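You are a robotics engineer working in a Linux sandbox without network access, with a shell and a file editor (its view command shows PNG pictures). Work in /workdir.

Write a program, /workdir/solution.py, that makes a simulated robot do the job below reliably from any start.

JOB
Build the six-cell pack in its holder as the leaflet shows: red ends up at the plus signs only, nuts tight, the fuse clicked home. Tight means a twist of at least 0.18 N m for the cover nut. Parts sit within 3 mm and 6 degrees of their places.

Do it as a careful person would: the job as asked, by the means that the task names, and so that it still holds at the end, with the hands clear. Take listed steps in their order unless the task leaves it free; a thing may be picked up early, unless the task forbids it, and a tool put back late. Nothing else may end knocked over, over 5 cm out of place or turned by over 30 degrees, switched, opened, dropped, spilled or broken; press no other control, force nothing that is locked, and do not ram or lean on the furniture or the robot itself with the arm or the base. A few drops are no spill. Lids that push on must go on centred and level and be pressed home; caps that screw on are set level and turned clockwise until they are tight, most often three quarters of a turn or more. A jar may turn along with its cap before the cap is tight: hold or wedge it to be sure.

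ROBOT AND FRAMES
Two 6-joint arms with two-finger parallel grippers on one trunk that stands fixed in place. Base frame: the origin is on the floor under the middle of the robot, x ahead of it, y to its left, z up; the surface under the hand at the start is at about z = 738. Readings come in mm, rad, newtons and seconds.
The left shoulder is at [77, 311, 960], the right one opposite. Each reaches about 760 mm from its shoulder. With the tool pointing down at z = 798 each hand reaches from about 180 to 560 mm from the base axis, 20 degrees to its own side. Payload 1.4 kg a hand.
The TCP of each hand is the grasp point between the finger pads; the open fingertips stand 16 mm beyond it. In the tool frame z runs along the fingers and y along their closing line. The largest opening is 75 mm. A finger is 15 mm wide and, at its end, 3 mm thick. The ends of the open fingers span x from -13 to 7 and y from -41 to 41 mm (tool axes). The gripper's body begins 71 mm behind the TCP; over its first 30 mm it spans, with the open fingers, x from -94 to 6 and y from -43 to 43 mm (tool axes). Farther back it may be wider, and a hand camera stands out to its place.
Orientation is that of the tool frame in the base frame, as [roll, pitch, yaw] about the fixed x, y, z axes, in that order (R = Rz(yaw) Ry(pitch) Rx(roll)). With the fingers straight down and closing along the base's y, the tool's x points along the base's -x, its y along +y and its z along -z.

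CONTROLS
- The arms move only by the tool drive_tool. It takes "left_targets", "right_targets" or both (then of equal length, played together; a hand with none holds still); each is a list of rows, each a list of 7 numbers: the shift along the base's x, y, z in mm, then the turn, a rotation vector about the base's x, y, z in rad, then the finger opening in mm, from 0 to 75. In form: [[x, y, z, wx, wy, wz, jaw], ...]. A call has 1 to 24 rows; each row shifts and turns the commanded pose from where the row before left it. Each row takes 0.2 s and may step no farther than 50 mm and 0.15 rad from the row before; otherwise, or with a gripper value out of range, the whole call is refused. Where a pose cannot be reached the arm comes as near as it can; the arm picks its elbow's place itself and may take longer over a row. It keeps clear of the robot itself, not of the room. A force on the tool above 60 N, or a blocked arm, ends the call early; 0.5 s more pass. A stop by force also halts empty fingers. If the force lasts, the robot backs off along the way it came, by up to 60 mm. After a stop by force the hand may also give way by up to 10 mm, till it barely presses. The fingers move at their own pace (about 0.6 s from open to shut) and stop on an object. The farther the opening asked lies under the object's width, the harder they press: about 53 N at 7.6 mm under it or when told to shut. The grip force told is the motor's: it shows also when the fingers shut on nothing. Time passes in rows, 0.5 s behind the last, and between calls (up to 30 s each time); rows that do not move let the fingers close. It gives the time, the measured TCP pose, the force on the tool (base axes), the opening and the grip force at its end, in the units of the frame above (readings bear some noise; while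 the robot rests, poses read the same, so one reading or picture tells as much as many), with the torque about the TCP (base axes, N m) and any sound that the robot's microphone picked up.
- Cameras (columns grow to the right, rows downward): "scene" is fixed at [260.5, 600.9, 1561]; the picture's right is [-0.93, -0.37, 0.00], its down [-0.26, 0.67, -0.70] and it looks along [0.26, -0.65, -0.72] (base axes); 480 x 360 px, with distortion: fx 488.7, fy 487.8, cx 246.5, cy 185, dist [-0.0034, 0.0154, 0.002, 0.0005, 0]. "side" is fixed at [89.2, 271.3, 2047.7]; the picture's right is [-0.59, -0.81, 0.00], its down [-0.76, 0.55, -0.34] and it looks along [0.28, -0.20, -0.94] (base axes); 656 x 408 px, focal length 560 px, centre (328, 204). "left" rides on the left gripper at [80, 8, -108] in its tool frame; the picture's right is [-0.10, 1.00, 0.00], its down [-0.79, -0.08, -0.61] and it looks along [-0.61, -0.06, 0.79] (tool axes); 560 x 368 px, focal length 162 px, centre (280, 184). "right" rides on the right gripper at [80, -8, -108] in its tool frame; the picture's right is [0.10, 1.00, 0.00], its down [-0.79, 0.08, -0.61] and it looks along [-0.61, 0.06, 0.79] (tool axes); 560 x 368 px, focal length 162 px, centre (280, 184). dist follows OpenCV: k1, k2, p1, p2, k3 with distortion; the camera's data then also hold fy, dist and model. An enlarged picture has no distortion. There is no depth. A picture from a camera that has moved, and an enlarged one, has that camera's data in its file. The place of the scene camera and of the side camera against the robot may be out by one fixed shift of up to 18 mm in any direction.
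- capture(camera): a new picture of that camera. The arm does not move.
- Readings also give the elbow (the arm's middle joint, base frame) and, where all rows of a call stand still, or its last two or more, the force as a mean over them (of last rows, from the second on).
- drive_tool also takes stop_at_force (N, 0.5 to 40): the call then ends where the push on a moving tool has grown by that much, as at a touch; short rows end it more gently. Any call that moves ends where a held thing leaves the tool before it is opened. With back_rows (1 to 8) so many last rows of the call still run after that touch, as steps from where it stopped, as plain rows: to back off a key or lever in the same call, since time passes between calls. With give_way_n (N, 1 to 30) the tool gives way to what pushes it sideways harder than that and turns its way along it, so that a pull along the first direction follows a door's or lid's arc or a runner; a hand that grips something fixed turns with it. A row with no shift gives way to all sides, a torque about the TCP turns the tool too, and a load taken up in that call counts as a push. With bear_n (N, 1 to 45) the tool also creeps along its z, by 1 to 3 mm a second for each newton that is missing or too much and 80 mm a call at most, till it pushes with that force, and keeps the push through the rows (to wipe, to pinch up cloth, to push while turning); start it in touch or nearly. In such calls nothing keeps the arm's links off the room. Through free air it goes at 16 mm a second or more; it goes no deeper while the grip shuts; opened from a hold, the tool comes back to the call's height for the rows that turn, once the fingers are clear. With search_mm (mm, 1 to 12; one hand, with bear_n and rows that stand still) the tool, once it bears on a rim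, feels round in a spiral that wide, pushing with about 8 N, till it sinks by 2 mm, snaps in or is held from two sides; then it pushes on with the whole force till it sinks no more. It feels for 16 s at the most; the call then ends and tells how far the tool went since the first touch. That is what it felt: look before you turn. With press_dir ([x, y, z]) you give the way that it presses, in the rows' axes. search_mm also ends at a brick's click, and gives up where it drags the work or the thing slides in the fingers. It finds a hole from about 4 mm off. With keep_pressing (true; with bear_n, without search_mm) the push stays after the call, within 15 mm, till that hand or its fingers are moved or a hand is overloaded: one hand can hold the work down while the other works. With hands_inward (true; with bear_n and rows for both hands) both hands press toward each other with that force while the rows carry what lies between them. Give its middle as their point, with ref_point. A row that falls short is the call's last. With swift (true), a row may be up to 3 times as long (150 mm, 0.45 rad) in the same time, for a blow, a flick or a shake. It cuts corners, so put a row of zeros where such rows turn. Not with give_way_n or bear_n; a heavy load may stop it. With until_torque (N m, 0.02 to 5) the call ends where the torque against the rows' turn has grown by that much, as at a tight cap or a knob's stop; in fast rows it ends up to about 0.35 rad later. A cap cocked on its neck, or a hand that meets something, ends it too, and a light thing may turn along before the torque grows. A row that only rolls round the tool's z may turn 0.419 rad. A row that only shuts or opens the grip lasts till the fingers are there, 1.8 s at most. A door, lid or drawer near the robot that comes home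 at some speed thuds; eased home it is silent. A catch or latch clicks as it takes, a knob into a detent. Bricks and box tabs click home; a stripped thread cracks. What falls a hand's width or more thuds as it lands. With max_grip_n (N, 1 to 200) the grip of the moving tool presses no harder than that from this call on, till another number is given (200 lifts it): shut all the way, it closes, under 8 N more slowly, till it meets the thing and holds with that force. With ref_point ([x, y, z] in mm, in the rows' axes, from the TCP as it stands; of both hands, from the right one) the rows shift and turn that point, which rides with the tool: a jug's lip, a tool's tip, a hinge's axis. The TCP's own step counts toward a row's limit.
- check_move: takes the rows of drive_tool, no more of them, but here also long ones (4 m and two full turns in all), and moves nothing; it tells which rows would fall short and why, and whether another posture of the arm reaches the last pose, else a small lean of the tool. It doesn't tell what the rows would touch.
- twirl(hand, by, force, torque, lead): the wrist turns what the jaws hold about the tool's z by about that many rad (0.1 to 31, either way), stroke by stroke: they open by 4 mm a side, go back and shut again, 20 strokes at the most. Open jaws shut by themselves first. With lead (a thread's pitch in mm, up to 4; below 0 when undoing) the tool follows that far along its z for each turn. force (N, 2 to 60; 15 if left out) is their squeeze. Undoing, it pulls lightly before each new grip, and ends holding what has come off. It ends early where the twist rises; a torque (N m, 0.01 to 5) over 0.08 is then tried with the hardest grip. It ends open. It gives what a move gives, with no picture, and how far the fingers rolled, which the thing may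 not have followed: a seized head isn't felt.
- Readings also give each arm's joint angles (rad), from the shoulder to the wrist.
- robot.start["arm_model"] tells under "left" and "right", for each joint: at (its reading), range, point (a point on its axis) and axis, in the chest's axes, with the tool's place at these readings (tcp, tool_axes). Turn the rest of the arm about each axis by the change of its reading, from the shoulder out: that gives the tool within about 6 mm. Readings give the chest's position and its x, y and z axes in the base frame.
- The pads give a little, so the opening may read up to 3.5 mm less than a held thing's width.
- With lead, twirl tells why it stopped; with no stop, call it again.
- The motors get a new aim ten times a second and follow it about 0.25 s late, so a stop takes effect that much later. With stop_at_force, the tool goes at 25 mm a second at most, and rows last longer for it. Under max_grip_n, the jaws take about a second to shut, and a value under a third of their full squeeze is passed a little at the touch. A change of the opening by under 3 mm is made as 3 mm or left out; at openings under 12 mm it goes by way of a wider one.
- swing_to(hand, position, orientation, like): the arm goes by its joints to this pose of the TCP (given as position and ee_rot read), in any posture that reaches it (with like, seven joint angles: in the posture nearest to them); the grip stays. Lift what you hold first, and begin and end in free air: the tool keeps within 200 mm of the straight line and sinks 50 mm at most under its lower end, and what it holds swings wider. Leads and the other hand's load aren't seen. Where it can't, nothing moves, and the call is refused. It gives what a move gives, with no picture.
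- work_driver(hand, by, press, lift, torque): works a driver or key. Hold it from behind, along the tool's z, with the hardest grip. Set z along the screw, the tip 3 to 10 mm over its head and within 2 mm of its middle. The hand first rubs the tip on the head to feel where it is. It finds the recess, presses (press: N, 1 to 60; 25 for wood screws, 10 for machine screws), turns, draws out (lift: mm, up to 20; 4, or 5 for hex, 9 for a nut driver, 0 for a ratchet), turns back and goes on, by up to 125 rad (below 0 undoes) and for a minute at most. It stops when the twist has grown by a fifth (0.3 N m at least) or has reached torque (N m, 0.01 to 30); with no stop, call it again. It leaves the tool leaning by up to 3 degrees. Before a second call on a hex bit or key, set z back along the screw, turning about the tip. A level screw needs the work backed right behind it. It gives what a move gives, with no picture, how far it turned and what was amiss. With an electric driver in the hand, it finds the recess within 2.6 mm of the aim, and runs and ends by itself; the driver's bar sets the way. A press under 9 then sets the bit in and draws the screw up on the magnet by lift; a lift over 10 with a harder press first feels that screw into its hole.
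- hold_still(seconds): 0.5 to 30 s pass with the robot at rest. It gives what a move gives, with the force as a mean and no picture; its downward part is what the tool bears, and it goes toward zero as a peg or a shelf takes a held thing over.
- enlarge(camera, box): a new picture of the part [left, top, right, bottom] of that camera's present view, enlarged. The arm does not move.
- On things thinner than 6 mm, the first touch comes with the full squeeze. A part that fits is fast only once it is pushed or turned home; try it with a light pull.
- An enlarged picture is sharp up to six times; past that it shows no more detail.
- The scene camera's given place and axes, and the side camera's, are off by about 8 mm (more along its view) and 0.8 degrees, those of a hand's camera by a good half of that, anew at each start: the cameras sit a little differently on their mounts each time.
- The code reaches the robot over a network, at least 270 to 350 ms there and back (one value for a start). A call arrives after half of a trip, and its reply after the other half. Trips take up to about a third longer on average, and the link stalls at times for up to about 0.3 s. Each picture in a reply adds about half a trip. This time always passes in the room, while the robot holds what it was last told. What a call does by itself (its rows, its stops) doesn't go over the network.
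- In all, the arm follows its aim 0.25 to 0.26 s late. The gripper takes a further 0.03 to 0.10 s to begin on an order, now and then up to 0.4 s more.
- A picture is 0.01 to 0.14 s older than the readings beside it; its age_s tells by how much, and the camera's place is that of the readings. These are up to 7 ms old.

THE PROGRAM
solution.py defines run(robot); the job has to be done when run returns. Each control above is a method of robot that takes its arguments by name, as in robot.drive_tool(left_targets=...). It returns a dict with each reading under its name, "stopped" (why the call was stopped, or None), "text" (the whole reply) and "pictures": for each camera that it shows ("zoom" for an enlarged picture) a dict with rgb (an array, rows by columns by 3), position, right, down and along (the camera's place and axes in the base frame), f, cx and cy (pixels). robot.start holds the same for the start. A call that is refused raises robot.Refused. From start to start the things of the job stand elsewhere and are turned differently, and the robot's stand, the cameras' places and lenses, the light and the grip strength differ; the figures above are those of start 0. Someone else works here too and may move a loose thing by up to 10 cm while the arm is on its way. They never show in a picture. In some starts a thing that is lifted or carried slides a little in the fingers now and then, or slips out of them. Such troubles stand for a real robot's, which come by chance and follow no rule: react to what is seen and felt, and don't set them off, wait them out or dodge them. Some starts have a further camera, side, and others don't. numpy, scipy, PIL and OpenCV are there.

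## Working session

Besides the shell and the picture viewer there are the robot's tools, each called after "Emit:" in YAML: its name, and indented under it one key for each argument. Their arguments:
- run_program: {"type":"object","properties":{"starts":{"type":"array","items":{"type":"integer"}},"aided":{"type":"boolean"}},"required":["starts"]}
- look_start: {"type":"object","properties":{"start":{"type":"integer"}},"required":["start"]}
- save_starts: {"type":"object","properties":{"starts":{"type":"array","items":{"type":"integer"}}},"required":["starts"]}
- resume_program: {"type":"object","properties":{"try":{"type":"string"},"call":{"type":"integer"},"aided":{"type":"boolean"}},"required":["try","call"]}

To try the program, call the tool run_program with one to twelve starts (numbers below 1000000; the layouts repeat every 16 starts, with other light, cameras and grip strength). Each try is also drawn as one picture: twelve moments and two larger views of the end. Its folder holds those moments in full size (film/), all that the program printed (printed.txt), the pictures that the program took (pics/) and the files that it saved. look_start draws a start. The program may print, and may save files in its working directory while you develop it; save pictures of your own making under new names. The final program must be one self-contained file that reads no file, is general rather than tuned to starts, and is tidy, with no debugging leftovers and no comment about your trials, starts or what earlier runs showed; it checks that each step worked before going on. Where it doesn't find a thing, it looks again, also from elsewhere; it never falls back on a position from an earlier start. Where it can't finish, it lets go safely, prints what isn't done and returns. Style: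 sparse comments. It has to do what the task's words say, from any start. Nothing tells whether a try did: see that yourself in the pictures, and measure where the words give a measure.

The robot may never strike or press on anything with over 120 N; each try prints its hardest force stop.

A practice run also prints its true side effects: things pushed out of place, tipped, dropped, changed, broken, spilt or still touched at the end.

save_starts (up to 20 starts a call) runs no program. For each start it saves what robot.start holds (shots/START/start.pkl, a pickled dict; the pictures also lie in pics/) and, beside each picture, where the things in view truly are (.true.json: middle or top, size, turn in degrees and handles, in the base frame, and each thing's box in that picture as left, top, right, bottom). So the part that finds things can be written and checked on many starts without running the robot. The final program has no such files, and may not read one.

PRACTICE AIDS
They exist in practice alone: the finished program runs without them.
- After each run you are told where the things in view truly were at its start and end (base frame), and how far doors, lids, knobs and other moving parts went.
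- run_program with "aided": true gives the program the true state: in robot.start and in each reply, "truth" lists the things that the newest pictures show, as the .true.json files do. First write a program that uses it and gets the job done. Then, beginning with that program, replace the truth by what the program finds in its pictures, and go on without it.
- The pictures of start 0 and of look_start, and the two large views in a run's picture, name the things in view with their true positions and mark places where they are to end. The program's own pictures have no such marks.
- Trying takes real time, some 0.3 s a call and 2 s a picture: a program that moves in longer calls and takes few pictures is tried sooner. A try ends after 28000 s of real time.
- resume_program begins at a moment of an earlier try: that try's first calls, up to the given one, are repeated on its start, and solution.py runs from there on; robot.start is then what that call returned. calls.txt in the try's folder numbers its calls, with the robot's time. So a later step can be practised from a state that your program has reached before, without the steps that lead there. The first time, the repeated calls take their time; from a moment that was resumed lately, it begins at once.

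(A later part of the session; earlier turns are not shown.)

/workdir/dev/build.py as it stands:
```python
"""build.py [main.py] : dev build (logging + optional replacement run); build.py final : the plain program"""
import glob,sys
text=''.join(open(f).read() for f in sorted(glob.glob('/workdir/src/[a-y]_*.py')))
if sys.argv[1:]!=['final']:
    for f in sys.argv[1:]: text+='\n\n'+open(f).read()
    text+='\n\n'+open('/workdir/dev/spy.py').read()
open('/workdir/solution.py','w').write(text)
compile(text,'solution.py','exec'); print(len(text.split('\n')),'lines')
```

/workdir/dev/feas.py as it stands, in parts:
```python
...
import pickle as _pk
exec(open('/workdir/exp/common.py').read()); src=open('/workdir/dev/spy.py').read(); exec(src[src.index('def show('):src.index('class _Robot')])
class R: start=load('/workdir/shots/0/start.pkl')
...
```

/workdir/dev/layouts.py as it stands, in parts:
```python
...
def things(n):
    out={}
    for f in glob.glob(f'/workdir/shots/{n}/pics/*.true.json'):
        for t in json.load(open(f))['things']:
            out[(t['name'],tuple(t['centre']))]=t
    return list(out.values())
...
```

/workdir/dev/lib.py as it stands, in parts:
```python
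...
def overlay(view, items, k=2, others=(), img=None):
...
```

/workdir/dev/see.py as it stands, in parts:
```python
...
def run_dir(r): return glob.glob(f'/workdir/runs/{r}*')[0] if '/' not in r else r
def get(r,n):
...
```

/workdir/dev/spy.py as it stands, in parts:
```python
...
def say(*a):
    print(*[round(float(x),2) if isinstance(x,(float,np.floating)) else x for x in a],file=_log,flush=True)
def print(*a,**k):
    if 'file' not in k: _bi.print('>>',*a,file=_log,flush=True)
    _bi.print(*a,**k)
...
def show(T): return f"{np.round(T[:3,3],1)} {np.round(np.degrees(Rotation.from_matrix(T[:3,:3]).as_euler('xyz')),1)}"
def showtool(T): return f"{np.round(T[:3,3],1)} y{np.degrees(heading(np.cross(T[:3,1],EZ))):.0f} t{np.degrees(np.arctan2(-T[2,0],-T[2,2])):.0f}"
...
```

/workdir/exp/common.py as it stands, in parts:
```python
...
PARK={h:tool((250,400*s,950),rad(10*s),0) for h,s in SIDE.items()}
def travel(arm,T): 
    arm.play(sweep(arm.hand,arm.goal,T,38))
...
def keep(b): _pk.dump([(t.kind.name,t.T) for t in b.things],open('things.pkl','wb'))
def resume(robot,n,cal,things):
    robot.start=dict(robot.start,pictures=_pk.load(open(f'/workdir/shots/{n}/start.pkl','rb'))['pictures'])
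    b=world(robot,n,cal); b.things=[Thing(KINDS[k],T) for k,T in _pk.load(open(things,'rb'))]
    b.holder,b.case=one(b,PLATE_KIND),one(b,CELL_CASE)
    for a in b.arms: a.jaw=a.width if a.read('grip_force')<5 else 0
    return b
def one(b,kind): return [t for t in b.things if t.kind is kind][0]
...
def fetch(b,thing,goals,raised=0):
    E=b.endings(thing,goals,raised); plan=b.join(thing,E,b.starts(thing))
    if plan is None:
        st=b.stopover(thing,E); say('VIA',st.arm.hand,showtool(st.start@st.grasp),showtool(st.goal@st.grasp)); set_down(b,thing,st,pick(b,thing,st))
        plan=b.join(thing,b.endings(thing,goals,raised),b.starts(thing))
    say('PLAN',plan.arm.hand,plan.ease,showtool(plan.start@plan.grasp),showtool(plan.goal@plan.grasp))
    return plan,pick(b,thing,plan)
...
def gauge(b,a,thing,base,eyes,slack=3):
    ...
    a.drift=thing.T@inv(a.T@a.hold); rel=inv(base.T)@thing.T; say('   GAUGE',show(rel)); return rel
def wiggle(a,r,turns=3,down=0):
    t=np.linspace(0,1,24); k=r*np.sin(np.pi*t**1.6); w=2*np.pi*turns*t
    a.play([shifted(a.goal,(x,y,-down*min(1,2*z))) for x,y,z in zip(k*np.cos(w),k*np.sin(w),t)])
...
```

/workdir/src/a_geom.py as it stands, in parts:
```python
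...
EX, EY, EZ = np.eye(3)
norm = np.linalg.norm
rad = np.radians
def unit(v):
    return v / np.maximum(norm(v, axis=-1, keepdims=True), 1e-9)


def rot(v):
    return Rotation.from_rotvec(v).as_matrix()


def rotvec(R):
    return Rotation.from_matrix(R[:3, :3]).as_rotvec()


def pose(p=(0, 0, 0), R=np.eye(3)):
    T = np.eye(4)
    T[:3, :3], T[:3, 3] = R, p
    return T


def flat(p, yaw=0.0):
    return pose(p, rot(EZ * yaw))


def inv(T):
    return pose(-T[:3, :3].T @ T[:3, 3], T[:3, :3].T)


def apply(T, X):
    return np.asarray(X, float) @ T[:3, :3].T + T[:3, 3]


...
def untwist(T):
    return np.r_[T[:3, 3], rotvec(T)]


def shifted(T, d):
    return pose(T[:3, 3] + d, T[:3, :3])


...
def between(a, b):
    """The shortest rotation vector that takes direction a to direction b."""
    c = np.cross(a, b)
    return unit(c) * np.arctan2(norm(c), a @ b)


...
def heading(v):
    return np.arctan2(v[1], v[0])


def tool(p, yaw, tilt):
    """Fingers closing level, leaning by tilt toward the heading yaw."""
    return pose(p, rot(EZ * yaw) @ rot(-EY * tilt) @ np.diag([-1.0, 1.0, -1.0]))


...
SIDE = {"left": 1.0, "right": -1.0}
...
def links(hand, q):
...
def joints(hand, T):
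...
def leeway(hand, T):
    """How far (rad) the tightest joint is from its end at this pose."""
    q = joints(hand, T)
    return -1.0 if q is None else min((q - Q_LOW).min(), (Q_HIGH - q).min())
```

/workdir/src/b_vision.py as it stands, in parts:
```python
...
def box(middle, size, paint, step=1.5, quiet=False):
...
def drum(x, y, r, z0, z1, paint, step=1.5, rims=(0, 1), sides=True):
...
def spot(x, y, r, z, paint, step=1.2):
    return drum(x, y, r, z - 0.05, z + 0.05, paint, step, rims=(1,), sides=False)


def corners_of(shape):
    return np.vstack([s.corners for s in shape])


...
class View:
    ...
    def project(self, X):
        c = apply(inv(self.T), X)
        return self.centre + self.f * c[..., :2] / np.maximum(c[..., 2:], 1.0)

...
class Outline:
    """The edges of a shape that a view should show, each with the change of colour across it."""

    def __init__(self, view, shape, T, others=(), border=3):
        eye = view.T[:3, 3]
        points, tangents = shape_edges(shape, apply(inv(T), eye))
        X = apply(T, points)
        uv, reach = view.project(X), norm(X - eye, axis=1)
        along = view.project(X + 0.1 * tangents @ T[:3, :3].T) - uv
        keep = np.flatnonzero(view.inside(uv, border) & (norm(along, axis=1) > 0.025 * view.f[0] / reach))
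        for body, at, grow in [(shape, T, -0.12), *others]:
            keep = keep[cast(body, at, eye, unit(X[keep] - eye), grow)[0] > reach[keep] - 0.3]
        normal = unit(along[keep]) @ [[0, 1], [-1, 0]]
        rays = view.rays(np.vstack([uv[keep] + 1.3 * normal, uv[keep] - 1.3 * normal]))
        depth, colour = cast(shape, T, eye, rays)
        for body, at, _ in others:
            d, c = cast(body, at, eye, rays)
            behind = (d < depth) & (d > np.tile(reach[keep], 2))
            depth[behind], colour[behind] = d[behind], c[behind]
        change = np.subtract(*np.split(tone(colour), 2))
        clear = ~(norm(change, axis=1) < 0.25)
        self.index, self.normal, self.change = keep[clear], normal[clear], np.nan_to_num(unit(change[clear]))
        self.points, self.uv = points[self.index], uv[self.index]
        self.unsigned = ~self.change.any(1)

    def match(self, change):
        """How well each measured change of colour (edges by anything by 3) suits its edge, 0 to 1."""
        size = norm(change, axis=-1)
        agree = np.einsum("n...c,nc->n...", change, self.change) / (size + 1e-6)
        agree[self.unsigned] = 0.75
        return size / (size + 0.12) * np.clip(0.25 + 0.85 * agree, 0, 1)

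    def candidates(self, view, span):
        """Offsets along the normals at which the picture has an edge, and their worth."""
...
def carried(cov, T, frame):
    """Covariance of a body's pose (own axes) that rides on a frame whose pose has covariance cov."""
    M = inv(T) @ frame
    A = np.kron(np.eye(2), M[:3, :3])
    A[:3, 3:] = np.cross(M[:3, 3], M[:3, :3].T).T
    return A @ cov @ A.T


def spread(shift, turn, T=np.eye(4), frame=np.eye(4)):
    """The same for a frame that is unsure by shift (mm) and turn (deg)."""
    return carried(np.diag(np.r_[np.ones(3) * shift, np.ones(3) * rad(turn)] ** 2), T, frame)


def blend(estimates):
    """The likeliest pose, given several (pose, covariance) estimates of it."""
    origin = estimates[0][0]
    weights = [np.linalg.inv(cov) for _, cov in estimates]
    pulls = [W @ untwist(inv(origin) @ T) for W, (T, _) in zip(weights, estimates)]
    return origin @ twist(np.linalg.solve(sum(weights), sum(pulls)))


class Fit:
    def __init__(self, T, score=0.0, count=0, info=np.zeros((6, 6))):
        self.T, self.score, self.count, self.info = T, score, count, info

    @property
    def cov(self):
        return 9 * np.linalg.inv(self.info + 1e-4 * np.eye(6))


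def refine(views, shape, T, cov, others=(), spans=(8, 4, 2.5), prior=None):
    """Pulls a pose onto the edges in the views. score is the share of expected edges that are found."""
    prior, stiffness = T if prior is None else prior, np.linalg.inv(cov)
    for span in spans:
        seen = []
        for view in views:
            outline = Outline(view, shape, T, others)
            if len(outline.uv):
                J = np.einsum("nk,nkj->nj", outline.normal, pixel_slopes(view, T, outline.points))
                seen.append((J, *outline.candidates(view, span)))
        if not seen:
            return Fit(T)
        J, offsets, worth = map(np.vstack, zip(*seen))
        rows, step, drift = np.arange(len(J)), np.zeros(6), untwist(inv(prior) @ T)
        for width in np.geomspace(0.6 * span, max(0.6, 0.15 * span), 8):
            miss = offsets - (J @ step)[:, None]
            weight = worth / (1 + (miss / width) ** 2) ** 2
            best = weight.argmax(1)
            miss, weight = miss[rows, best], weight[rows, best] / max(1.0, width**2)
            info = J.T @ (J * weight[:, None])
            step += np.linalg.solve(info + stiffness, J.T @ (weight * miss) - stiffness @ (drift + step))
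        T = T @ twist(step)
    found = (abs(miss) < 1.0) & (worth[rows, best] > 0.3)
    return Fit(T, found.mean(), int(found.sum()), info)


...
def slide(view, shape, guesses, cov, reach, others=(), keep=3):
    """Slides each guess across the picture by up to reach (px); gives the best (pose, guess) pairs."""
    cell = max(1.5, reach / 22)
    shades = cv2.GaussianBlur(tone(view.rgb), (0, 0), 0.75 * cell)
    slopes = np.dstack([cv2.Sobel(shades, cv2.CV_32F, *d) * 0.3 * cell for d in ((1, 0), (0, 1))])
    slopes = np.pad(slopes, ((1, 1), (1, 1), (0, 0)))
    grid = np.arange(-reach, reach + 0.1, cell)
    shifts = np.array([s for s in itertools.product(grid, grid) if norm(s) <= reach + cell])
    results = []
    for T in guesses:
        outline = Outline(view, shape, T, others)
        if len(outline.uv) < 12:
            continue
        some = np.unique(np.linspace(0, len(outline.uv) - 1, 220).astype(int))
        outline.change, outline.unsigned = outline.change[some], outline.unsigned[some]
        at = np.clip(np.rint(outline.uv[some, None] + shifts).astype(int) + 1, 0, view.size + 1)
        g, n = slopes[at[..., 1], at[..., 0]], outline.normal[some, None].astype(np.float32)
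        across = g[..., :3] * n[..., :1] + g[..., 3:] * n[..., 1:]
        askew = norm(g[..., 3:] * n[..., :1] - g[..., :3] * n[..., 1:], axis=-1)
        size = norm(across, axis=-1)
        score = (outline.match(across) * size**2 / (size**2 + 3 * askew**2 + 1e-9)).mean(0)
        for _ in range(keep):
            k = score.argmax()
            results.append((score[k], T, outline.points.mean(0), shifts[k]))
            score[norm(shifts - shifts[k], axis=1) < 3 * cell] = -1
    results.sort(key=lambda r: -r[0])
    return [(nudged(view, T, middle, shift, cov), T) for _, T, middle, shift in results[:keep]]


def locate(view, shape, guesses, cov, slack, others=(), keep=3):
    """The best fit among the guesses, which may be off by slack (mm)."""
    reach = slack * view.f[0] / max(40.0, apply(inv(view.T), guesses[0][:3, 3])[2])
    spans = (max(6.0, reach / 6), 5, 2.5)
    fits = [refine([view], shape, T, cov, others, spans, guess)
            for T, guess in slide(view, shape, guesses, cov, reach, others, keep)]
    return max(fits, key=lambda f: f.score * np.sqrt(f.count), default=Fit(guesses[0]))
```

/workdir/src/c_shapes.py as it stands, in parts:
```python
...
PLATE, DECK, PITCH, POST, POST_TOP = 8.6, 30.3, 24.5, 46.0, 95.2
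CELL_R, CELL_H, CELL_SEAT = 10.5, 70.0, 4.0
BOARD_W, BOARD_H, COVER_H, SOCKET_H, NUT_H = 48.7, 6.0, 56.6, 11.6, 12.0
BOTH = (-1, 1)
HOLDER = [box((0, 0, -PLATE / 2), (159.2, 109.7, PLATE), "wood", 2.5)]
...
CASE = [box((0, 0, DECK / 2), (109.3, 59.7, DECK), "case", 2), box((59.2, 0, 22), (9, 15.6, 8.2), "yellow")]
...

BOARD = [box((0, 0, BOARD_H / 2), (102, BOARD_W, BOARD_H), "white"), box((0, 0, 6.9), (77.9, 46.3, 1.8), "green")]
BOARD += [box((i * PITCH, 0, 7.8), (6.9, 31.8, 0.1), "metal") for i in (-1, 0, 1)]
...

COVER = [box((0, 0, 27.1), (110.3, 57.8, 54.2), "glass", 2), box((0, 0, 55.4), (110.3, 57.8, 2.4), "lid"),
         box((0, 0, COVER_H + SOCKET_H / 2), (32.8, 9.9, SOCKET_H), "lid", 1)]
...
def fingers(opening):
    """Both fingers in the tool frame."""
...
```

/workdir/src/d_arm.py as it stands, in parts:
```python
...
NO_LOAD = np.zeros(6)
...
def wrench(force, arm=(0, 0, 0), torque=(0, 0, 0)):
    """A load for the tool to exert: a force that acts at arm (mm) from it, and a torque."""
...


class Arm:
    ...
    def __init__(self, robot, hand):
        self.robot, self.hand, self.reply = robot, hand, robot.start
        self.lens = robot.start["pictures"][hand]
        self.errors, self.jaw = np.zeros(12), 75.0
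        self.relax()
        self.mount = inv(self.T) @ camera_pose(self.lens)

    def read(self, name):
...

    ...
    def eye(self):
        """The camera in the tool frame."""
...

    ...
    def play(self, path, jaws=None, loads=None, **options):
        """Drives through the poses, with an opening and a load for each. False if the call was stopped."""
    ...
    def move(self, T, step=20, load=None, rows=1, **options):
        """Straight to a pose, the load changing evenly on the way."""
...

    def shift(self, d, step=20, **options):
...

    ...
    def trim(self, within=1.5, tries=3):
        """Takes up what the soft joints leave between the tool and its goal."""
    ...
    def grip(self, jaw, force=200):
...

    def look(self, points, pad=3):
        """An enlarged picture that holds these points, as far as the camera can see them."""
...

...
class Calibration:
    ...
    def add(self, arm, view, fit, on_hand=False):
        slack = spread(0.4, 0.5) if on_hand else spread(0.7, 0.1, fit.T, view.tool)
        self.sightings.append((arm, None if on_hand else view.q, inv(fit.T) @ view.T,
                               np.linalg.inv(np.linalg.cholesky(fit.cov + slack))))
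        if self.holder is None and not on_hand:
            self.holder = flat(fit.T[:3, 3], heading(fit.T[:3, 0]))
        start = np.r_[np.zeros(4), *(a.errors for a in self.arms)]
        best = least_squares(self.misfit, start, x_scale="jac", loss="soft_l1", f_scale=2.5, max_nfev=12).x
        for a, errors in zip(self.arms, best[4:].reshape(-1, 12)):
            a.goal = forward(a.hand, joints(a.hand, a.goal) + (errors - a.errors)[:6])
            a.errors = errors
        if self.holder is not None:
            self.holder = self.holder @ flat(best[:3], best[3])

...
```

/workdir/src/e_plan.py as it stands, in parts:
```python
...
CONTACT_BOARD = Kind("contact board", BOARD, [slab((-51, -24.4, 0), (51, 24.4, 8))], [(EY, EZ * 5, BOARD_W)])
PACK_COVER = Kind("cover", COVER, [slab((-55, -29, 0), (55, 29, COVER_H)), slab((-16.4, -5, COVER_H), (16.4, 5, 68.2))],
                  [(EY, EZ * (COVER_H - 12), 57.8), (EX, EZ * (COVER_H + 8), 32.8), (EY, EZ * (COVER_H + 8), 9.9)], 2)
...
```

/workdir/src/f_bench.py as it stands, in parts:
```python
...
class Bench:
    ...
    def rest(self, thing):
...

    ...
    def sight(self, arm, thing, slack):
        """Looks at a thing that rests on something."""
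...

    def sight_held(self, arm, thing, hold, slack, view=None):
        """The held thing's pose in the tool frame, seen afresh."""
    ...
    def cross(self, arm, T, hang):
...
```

View /workdir/out/a.png

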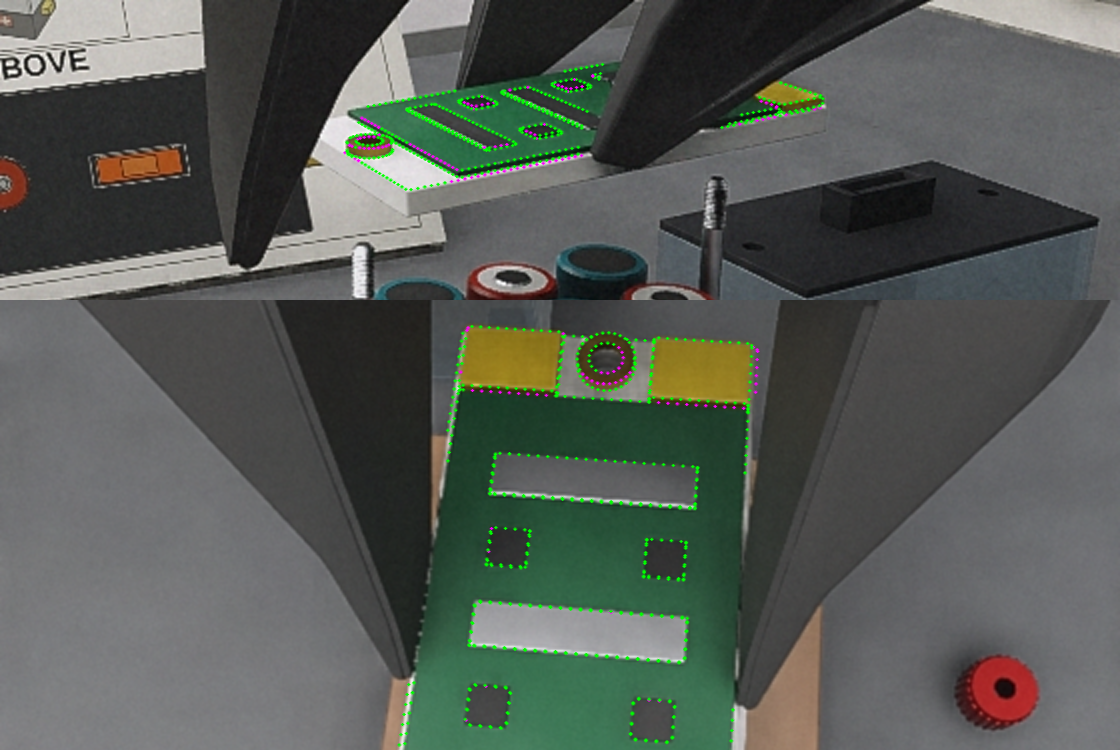

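```bash
cd /workdir && python - <<'E'
p='src/c_shapes.py'; s=open(p).read()
a=s.index('BOARD = ['); b=s.index('COVER = [')
s=s[:a]+'''BOARD = [box((0, 0, BOARD_H / 2), (102, BOARD_W, BOARD_H), "white"), box((0, 0, 6.75), (77.9, 46.8, 1.5), "green")]
BOARD += [box((i * PITCH, 0, 7.75), (6.9, 31.9, 0.5), "metal") for i in (-1, 0, 1)]
BOARD += [box((12.3 * s, 12 * t, 8.2), (6, 6, 0.1), "case") for s in BOTH for t in BOTH]
BOARD += [drum(POST * s, 0, 4.7, BOARD_H, 8.1, "brass", 1, sides=False) for s in BOTH]
BOARD += [spot(POST * s, 0, 2.8, 8.1, "metal", 1) for s in BOTH]
BOARD += [box((45, 15.45 * s, 7), (11, 15.9, 2), "yellow") for s in BOTH]

'''+s[b:]
s=s.replace("48.7, 6.0","49.0, 6.0")
open(p,'w').write(s)
p='src/b_vision.py'; s=open(p).read()
s=s.replace('''    """The edges of a shape that a view should show, each with the change of colour across it."""

    def __init__(self, view, shape, T, others=(), border=3):''','''    """The edges of a shape that a view should show, each with the change of colour across it.

    Faint edges may or may not show, as the light falls.
    """

    def __init__(self, view, shape, T, others=(), border=3):''')
s=s.replace('''        clear = ~(norm(change, axis=1) < 0.25)
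        self.index, self.normal, self.change = keep[clear], normal[clear], np.nan_to_num(unit(change[clear]))
        self.points, self.uv = points[self.index], uv[self.index]
        self.unsigned = ~self.change.any(1)

    def match(self, change):
        """How well each measured change of colour (edges by anything by 3) suits its edge, 0 to 1."""
        size = norm(change, axis=-1)
        agree = np.einsum("n...c,nc->n...", change, self.change) / (size + 1e-6)
        agree[self.unsigned] = 0.75
''','''        self.faint = norm(change, axis=1) < 0.25
        self.change = np.nan_to_num(unit(change)) * ~self.faint[:, None]
        self.index, self.points, self.uv, self.normal = keep, points[keep], uv[keep], normal

    def match(self, change, some=slice(None)):
        """How well each measured change of colour (edges by anything by 3) suits its edge, 0 to 1."""
        size = norm(change, axis=-1)
        agree = np.einsum("n...c,nc->n...", change, self.change[some]) / (size + 1e-6)
        agree[~self.change[some].any(1)] = 0.75
''')
s=s.replace("seen.append((J, *outline.candidates(view, span)))","seen.append((J, outline.faint[:, None], *outline.candidates(view, span)))")
s=s.replace("J, offsets, worth = map(np.vstack, zip(*seen))","J, faint, offsets, worth = map(np.vstack, zip(*seen))\n        worth = worth * np.where(faint, 0.7 * (span < 6), 1)")
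s=s.replace('''    found = (abs(miss) < 1.0) & (worth[rows, best] > 0.3)
    return Fit(T, found.mean(), int(found.sum()), info)''','''    found = ((abs(miss) < 1.0) & (worth[rows, best] > 0.3))[~faint[:, 0]]
    return Fit(T, found.sum() / max(1, len(found)), int(found.sum()), info)''')
s=s.replace('''        if len(outline.uv) < 12:
            continue
        some = np.unique(np.linspace(0, len(outline.uv) - 1, 220).astype(int))
        outline.change, outline.unsigned = outline.change[some], outline.unsigned[some]
''','''        some = np.flatnonzero(~outline.faint)
        if len(some) < 12:
            continue
        some = some[np.unique(np.linspace(0, len(some) - 1, 220).astype(int))]
''').replace("outline.match(across)","outline.match(across, some)")
open(p,'w').write(s)
p='exp/common.py'; s=open(p).read()
s=s[:s.index('def wiggle')]+'''def wiggle(a,r,turns=3):
    t=np.linspace(0,1,24); k=r*np.sin(np.pi*t**1.6); w=2*np.pi*turns*t
    a.play([shifted(a.goal,(x,y,0)) for x,y in zip(k*np.cos(w),k*np.sin(w))])
def feed(b,a,t,base,seat,mouth,eyes,off=(0,0),sink=2):
    rel=gauge(b,a,t,base,eyes,6); push=0; L0=a.load
    for i in range(25):
        h=rel[2,3]-mouth
        if h<-sink: return True
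        dz=np.clip(0.5*h+0.5,0.5,8)
        if h<1: push+=0.3
        if push>1.3: break
        want=base.T@pose((*(seat[:2,3]+off),rel[2,3]-dz),seat[:3,:3])
        if t.kind.round: want=pose(want[:3,3],rot(between(t.T[:3,2],want[:3,2]))@t.T[:3,:3])
        a.move(want@inv(t.T)@a.goal,3,load=L0+wrench(-EZ*push,t.T[:3,3]-a.T[:3,3])); rel=gauge(b,a,t,base,eyes)
    for r in (2.5,4):
        wiggle(a,r); say('WIGGLE',r); rel=gauge(b,a,t,base,eyes)
        if rel[2,3]-mouth<-sink: return True
    return False
def watch(b,worker,X,far=1):
    o=[a for a in b.arms if a is not worker][0]; s=SIDE[o.hand]
    T=tool(X+(-110,60*s,70),rad(-5*s),rad(35)) if not far else tool(X+(-130,170*s,90),rad(-20*s),rad(35)); b.cross(o,T,20); o.drift=np.eye(4); return o
'''
open(p,'w').write(s)
E
cat > exp/e7.py <<'E'
def run(robot):
    b=resume(robot,0,'/workdir/runs/008_start0/cal.pkl','/workdir/runs/010_start0/things.pkl')
    t=one(b,CONTACT_BOARD); a=b.arms[1]; t.T=b.case.T@pose((0,0,114.4)); a.hold=b.sight_held(a,t,inv(a.T)@t.T,5)
    a.drift=np.eye(4); o=watch(b,a,b.case.T[:3,3]+EZ*90); o.grip(75); C=b.case.T; E=[a,o]
    for k,off in enumerate([(2,0),(0,2),(-2,0),(0,-2),(0,0),(0,0),(0,0)]):
        if k: a.shift(EZ*(107-(inv(C)@t.T)[2,3]),3,load=NO_LOAD)
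        say('TRIAL',off); ok=feed(b,a,t,b.case,np.eye(4),95,E,off); say('RESULT',ok)
        if ok and k>3: break
    a.shift(-EZ*((inv(C)@t.T)[2,3]-74.4),2); gauge(b,a,t,b.case,E,6)
    a.shift(0*EZ,load=wrench(-3*EZ),rows=4); rel=gauge(b,a,t,b.case,E,6); a.shift(0*EZ,load=NO_LOAD,rows=2)
    a.grip(60); a.shift(EZ*40,10); a.shift(EZ*40,20); b.sight(a,b.case,4); b.sight(a,t,4); say('SEAT',show(inv(b.case.T)@t.T)); b.travel(a,PARK[a.hand]); keep(b)
E
python dev/build.py exp/common.py exp/e7.py
```

```text
1120 lines
```

Emit:
resume_program:
  try: "011_start0"
  call: 205
  aided: true

```text
start 0: the program ran to its end; ended at 473 s after 139 calls; force stops 0; side effects: none; picture: runs/018_start0/film.png
truly, at the start (base frame, mm): round cell middle [355.0, 91.0, 773.0], turned 73.0 degrees; round cell middle [462.0, 180.0, 779.0], turned 180.0 degrees; round cell middle [426.0, 180.0, 779.0], turned 180.0 degrees; round cell middle [534.0, 179.0, 779.0], turned 180.0 degrees; round cell middle [637.0, 9.0, 773.0], turned -22.0 degrees; round cell middle [570.0, 179.0, 779.0], turned 180.0 degrees; contact board middle [298.0, -80.0, 742.0], turned 0.0 degrees; pack cover middle [569.0, -236.0, 772.0], turned 86.0 degrees; cover nut middle [429.0, -84.0, 744.0], turned 43.0 degrees; cover nut middle [461.0, -161.0, 744.0], turned 156.0 degrees; plug-in fuse middle [398.0, -25.0, 743.0], turned -121.0 degrees; cell case middle [530.0, -80.0, 795.0], turned -97.0 degrees; fuse block middle [466.0, 58.0, 747.0], turned -97.0 degrees; cell block middle [480.0, 179.0, 751.0], turned 0.0 degrees
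truly, at the end (base frame, mm): round cell middle [542.0, -77.0, 786.0], turned 38.0 degrees; round cell middle [539.0, -101.0, 786.0], turned 170.0 degrees; round cell middle [520.0, -50.0, 786.0], turned 162.0 degrees; round cell middle [545.0, -52.0, 786.0], turned 143.0 degrees; round cell middle [515.0, -99.0, 786.0], turned -21.0 degrees; round cell middle [518.0, -75.0, 786.0], turned 174.0 degrees; contact board middle [529.0, -75.0, 825.0], turned -97.0 degrees; pack cover middle [569.0, -236.0, 772.0], turned 86.0 degrees; cover nut middle [429.0, -84.0, 744.0], turned 43.0 degrees; cover nut middle [461.0, -161.0, 744.0], turned 156.0 degrees; plug-in fuse middle [398.0, -25.0, 743.0], turned -121.0 degrees; cell block middle [473.0, 179.0, 751.0], turned 0.0 degrees; fuse block middle [466.0, 58.0, 747.0], turned -97.0 degrees
```

```bash
cd /workdir && f=$(ls -d runs/* | tail -1); echo $f; grep -E "TRIAL|est left|RESULT|calls|Error|WIGGLE|SEAT" $f/log.txt | cut -c1-52 | sed 's/\[ */[/g' | awk '{gsub(/[][]/," "); if ($1!="est" || $5<96.5) print}'
```

```text
runs/018_start0
TRIAL (2, 0)
     est left  3.   1.  95.2   -0.2 -0.  -0.4   1.4
     est left  3.1  0.9 94.4   -0.5 -0.2 -0.5   1.4
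     est left  2.2  1.6 92.8   0.1 -0.1 -0.3   1.4
     est left  2.   0.9 90.4   0.4 -0.  -0.3   1.3
RESULT True
TRIAL (0, 2)
     est left  0.8  1.1 92.1   -0.3 -0.  -0.2   1.3
RESULT True
TRIAL (-2, 0)
     est left  -1.9 -0.6 95.2   -0.5 -0.  -0.2   1.3
     est left  -2.2 -0.2 94.8   -0.3  0.  -0.2   1.3
     est left  -2.1 -0.4 94.8   -0.1 -0.  -0.    1.3
     est left  -2.1 -0.3 94.8   0.   0.1 -0.1   1.3
     est left  -2.   0.  94.7   -0.3 -0.1 -0.3   1.3
WIGGLE 2.5
     est left  -2.4  0.4 94.9   0.   0.  -0.3   1.3
WIGGLE 4
     est left  -3.2  1.3 95.2   0.4  0.2 -0.2   1.2
RESULT False
TRIAL (0, -2)
     est left  -0.9 -3.9 95.    -0.6 -0.3 -0.    1.3
     est left  -0.3 -3.  94.9   -0.  -0.1  0.1   1.3
     est left  0.5 -2.2 95.6   -0.1 -0.1  0.    1.3
     est left  0.6 -1.4 94.7   0.  -0.1 -0.1   1.3
     est left  0.8 -1.2 95.    -0.2  0.3 -0.2   1.4
WIGGLE 2.5
     est left  1.1 -1.2 95.3   0.1  0.5 -0.2   1.4
WIGGLE 4
     est left  1.8  1.  92.4   0.2  0.5 -0.2   1.3
RESULT True
TRIAL (0, 0)
     est left  -0.4  0.5 94.8   -0.4  0.  -0.3   1.3
     est left  -0.4  0.4 94.9   -0.2  0.  -0.2   1.3
     est left  -0.5 -0.  95.    0.3 0.2 0.2   1.38 2
     est left  -0.3 -0.1 94.6   -0.   0.1  0.    1.3
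     est left  0.1  0.5 94.5   -0.5 -0.2 -0.2   1.3
WIGGLE 2.5
     est left  1.5  0.7 84.8   -0.6 -0.  -0.4   1.2
RESULT True
     est left  1.4  0.6 82.1   -0.4  0.  -0.4   1.2
     est left  1.6  0.6 75.    -0.2 -0.6 -0.4   1.1
SEAT  0.7 -0.7 74.3   -0.2 -0.3  0.  
calls 139 real 226.01 cpu 20.49
```

```bash
cd /workdir/dev; tail -3 ../runs/018_start0/calls.txt | cut -c1-150; python - <<'E'
from see import *
ims=[]
for r,n in (('018',5),('008',None)):
    if n is None:
        ns=[int(os.path.basename(f)[:4]) for f in sorted(glob.glob(run_dir(r)+'/v/*.fits'))]; print(ns); n=ns[2]
    v=get(r,n); x=v.fits[0]; im=overlay(v,[(x['shape'],x['T'])],3,x['others'])[::-1,::-1]
    uv=v.project(apply(x['T'],corners_of(CASE))); lo=(v.size-uv.max(0)-5).clip(0)*3; hi=(v.size-uv.min(0)+5)*3; ims.append(im[int(lo[1]):int(hi[1]),int(lo[0]):int(hi[0])])
h=max(i.shape[0] for i in ims); cv2.imwrite('../out/a.png',np.hstack([np.pad(i,((0,h-i.shape[0]),(0,0),(0,0))) for i in ims]))
E
```

```text
342 462.6 s enlarge
343 467.7 s drive_tool
344 473.2 s drive_tool
[5, 8, 10, 12, 14, 16, 20, 23, 25, 27, 29, 31, 33]
```

View /workdir/out/a.png

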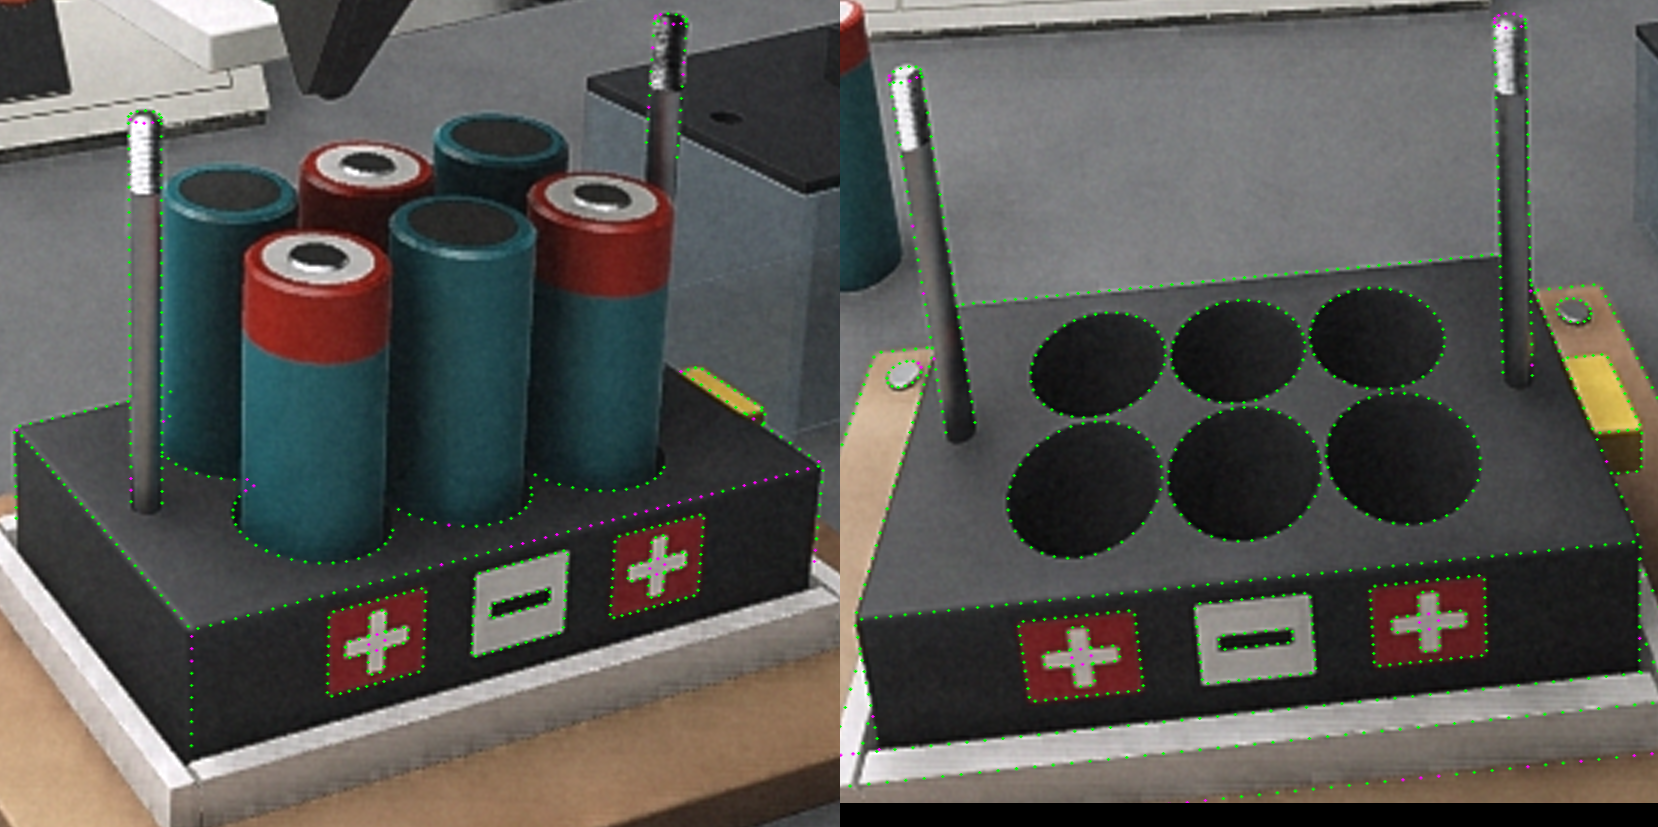

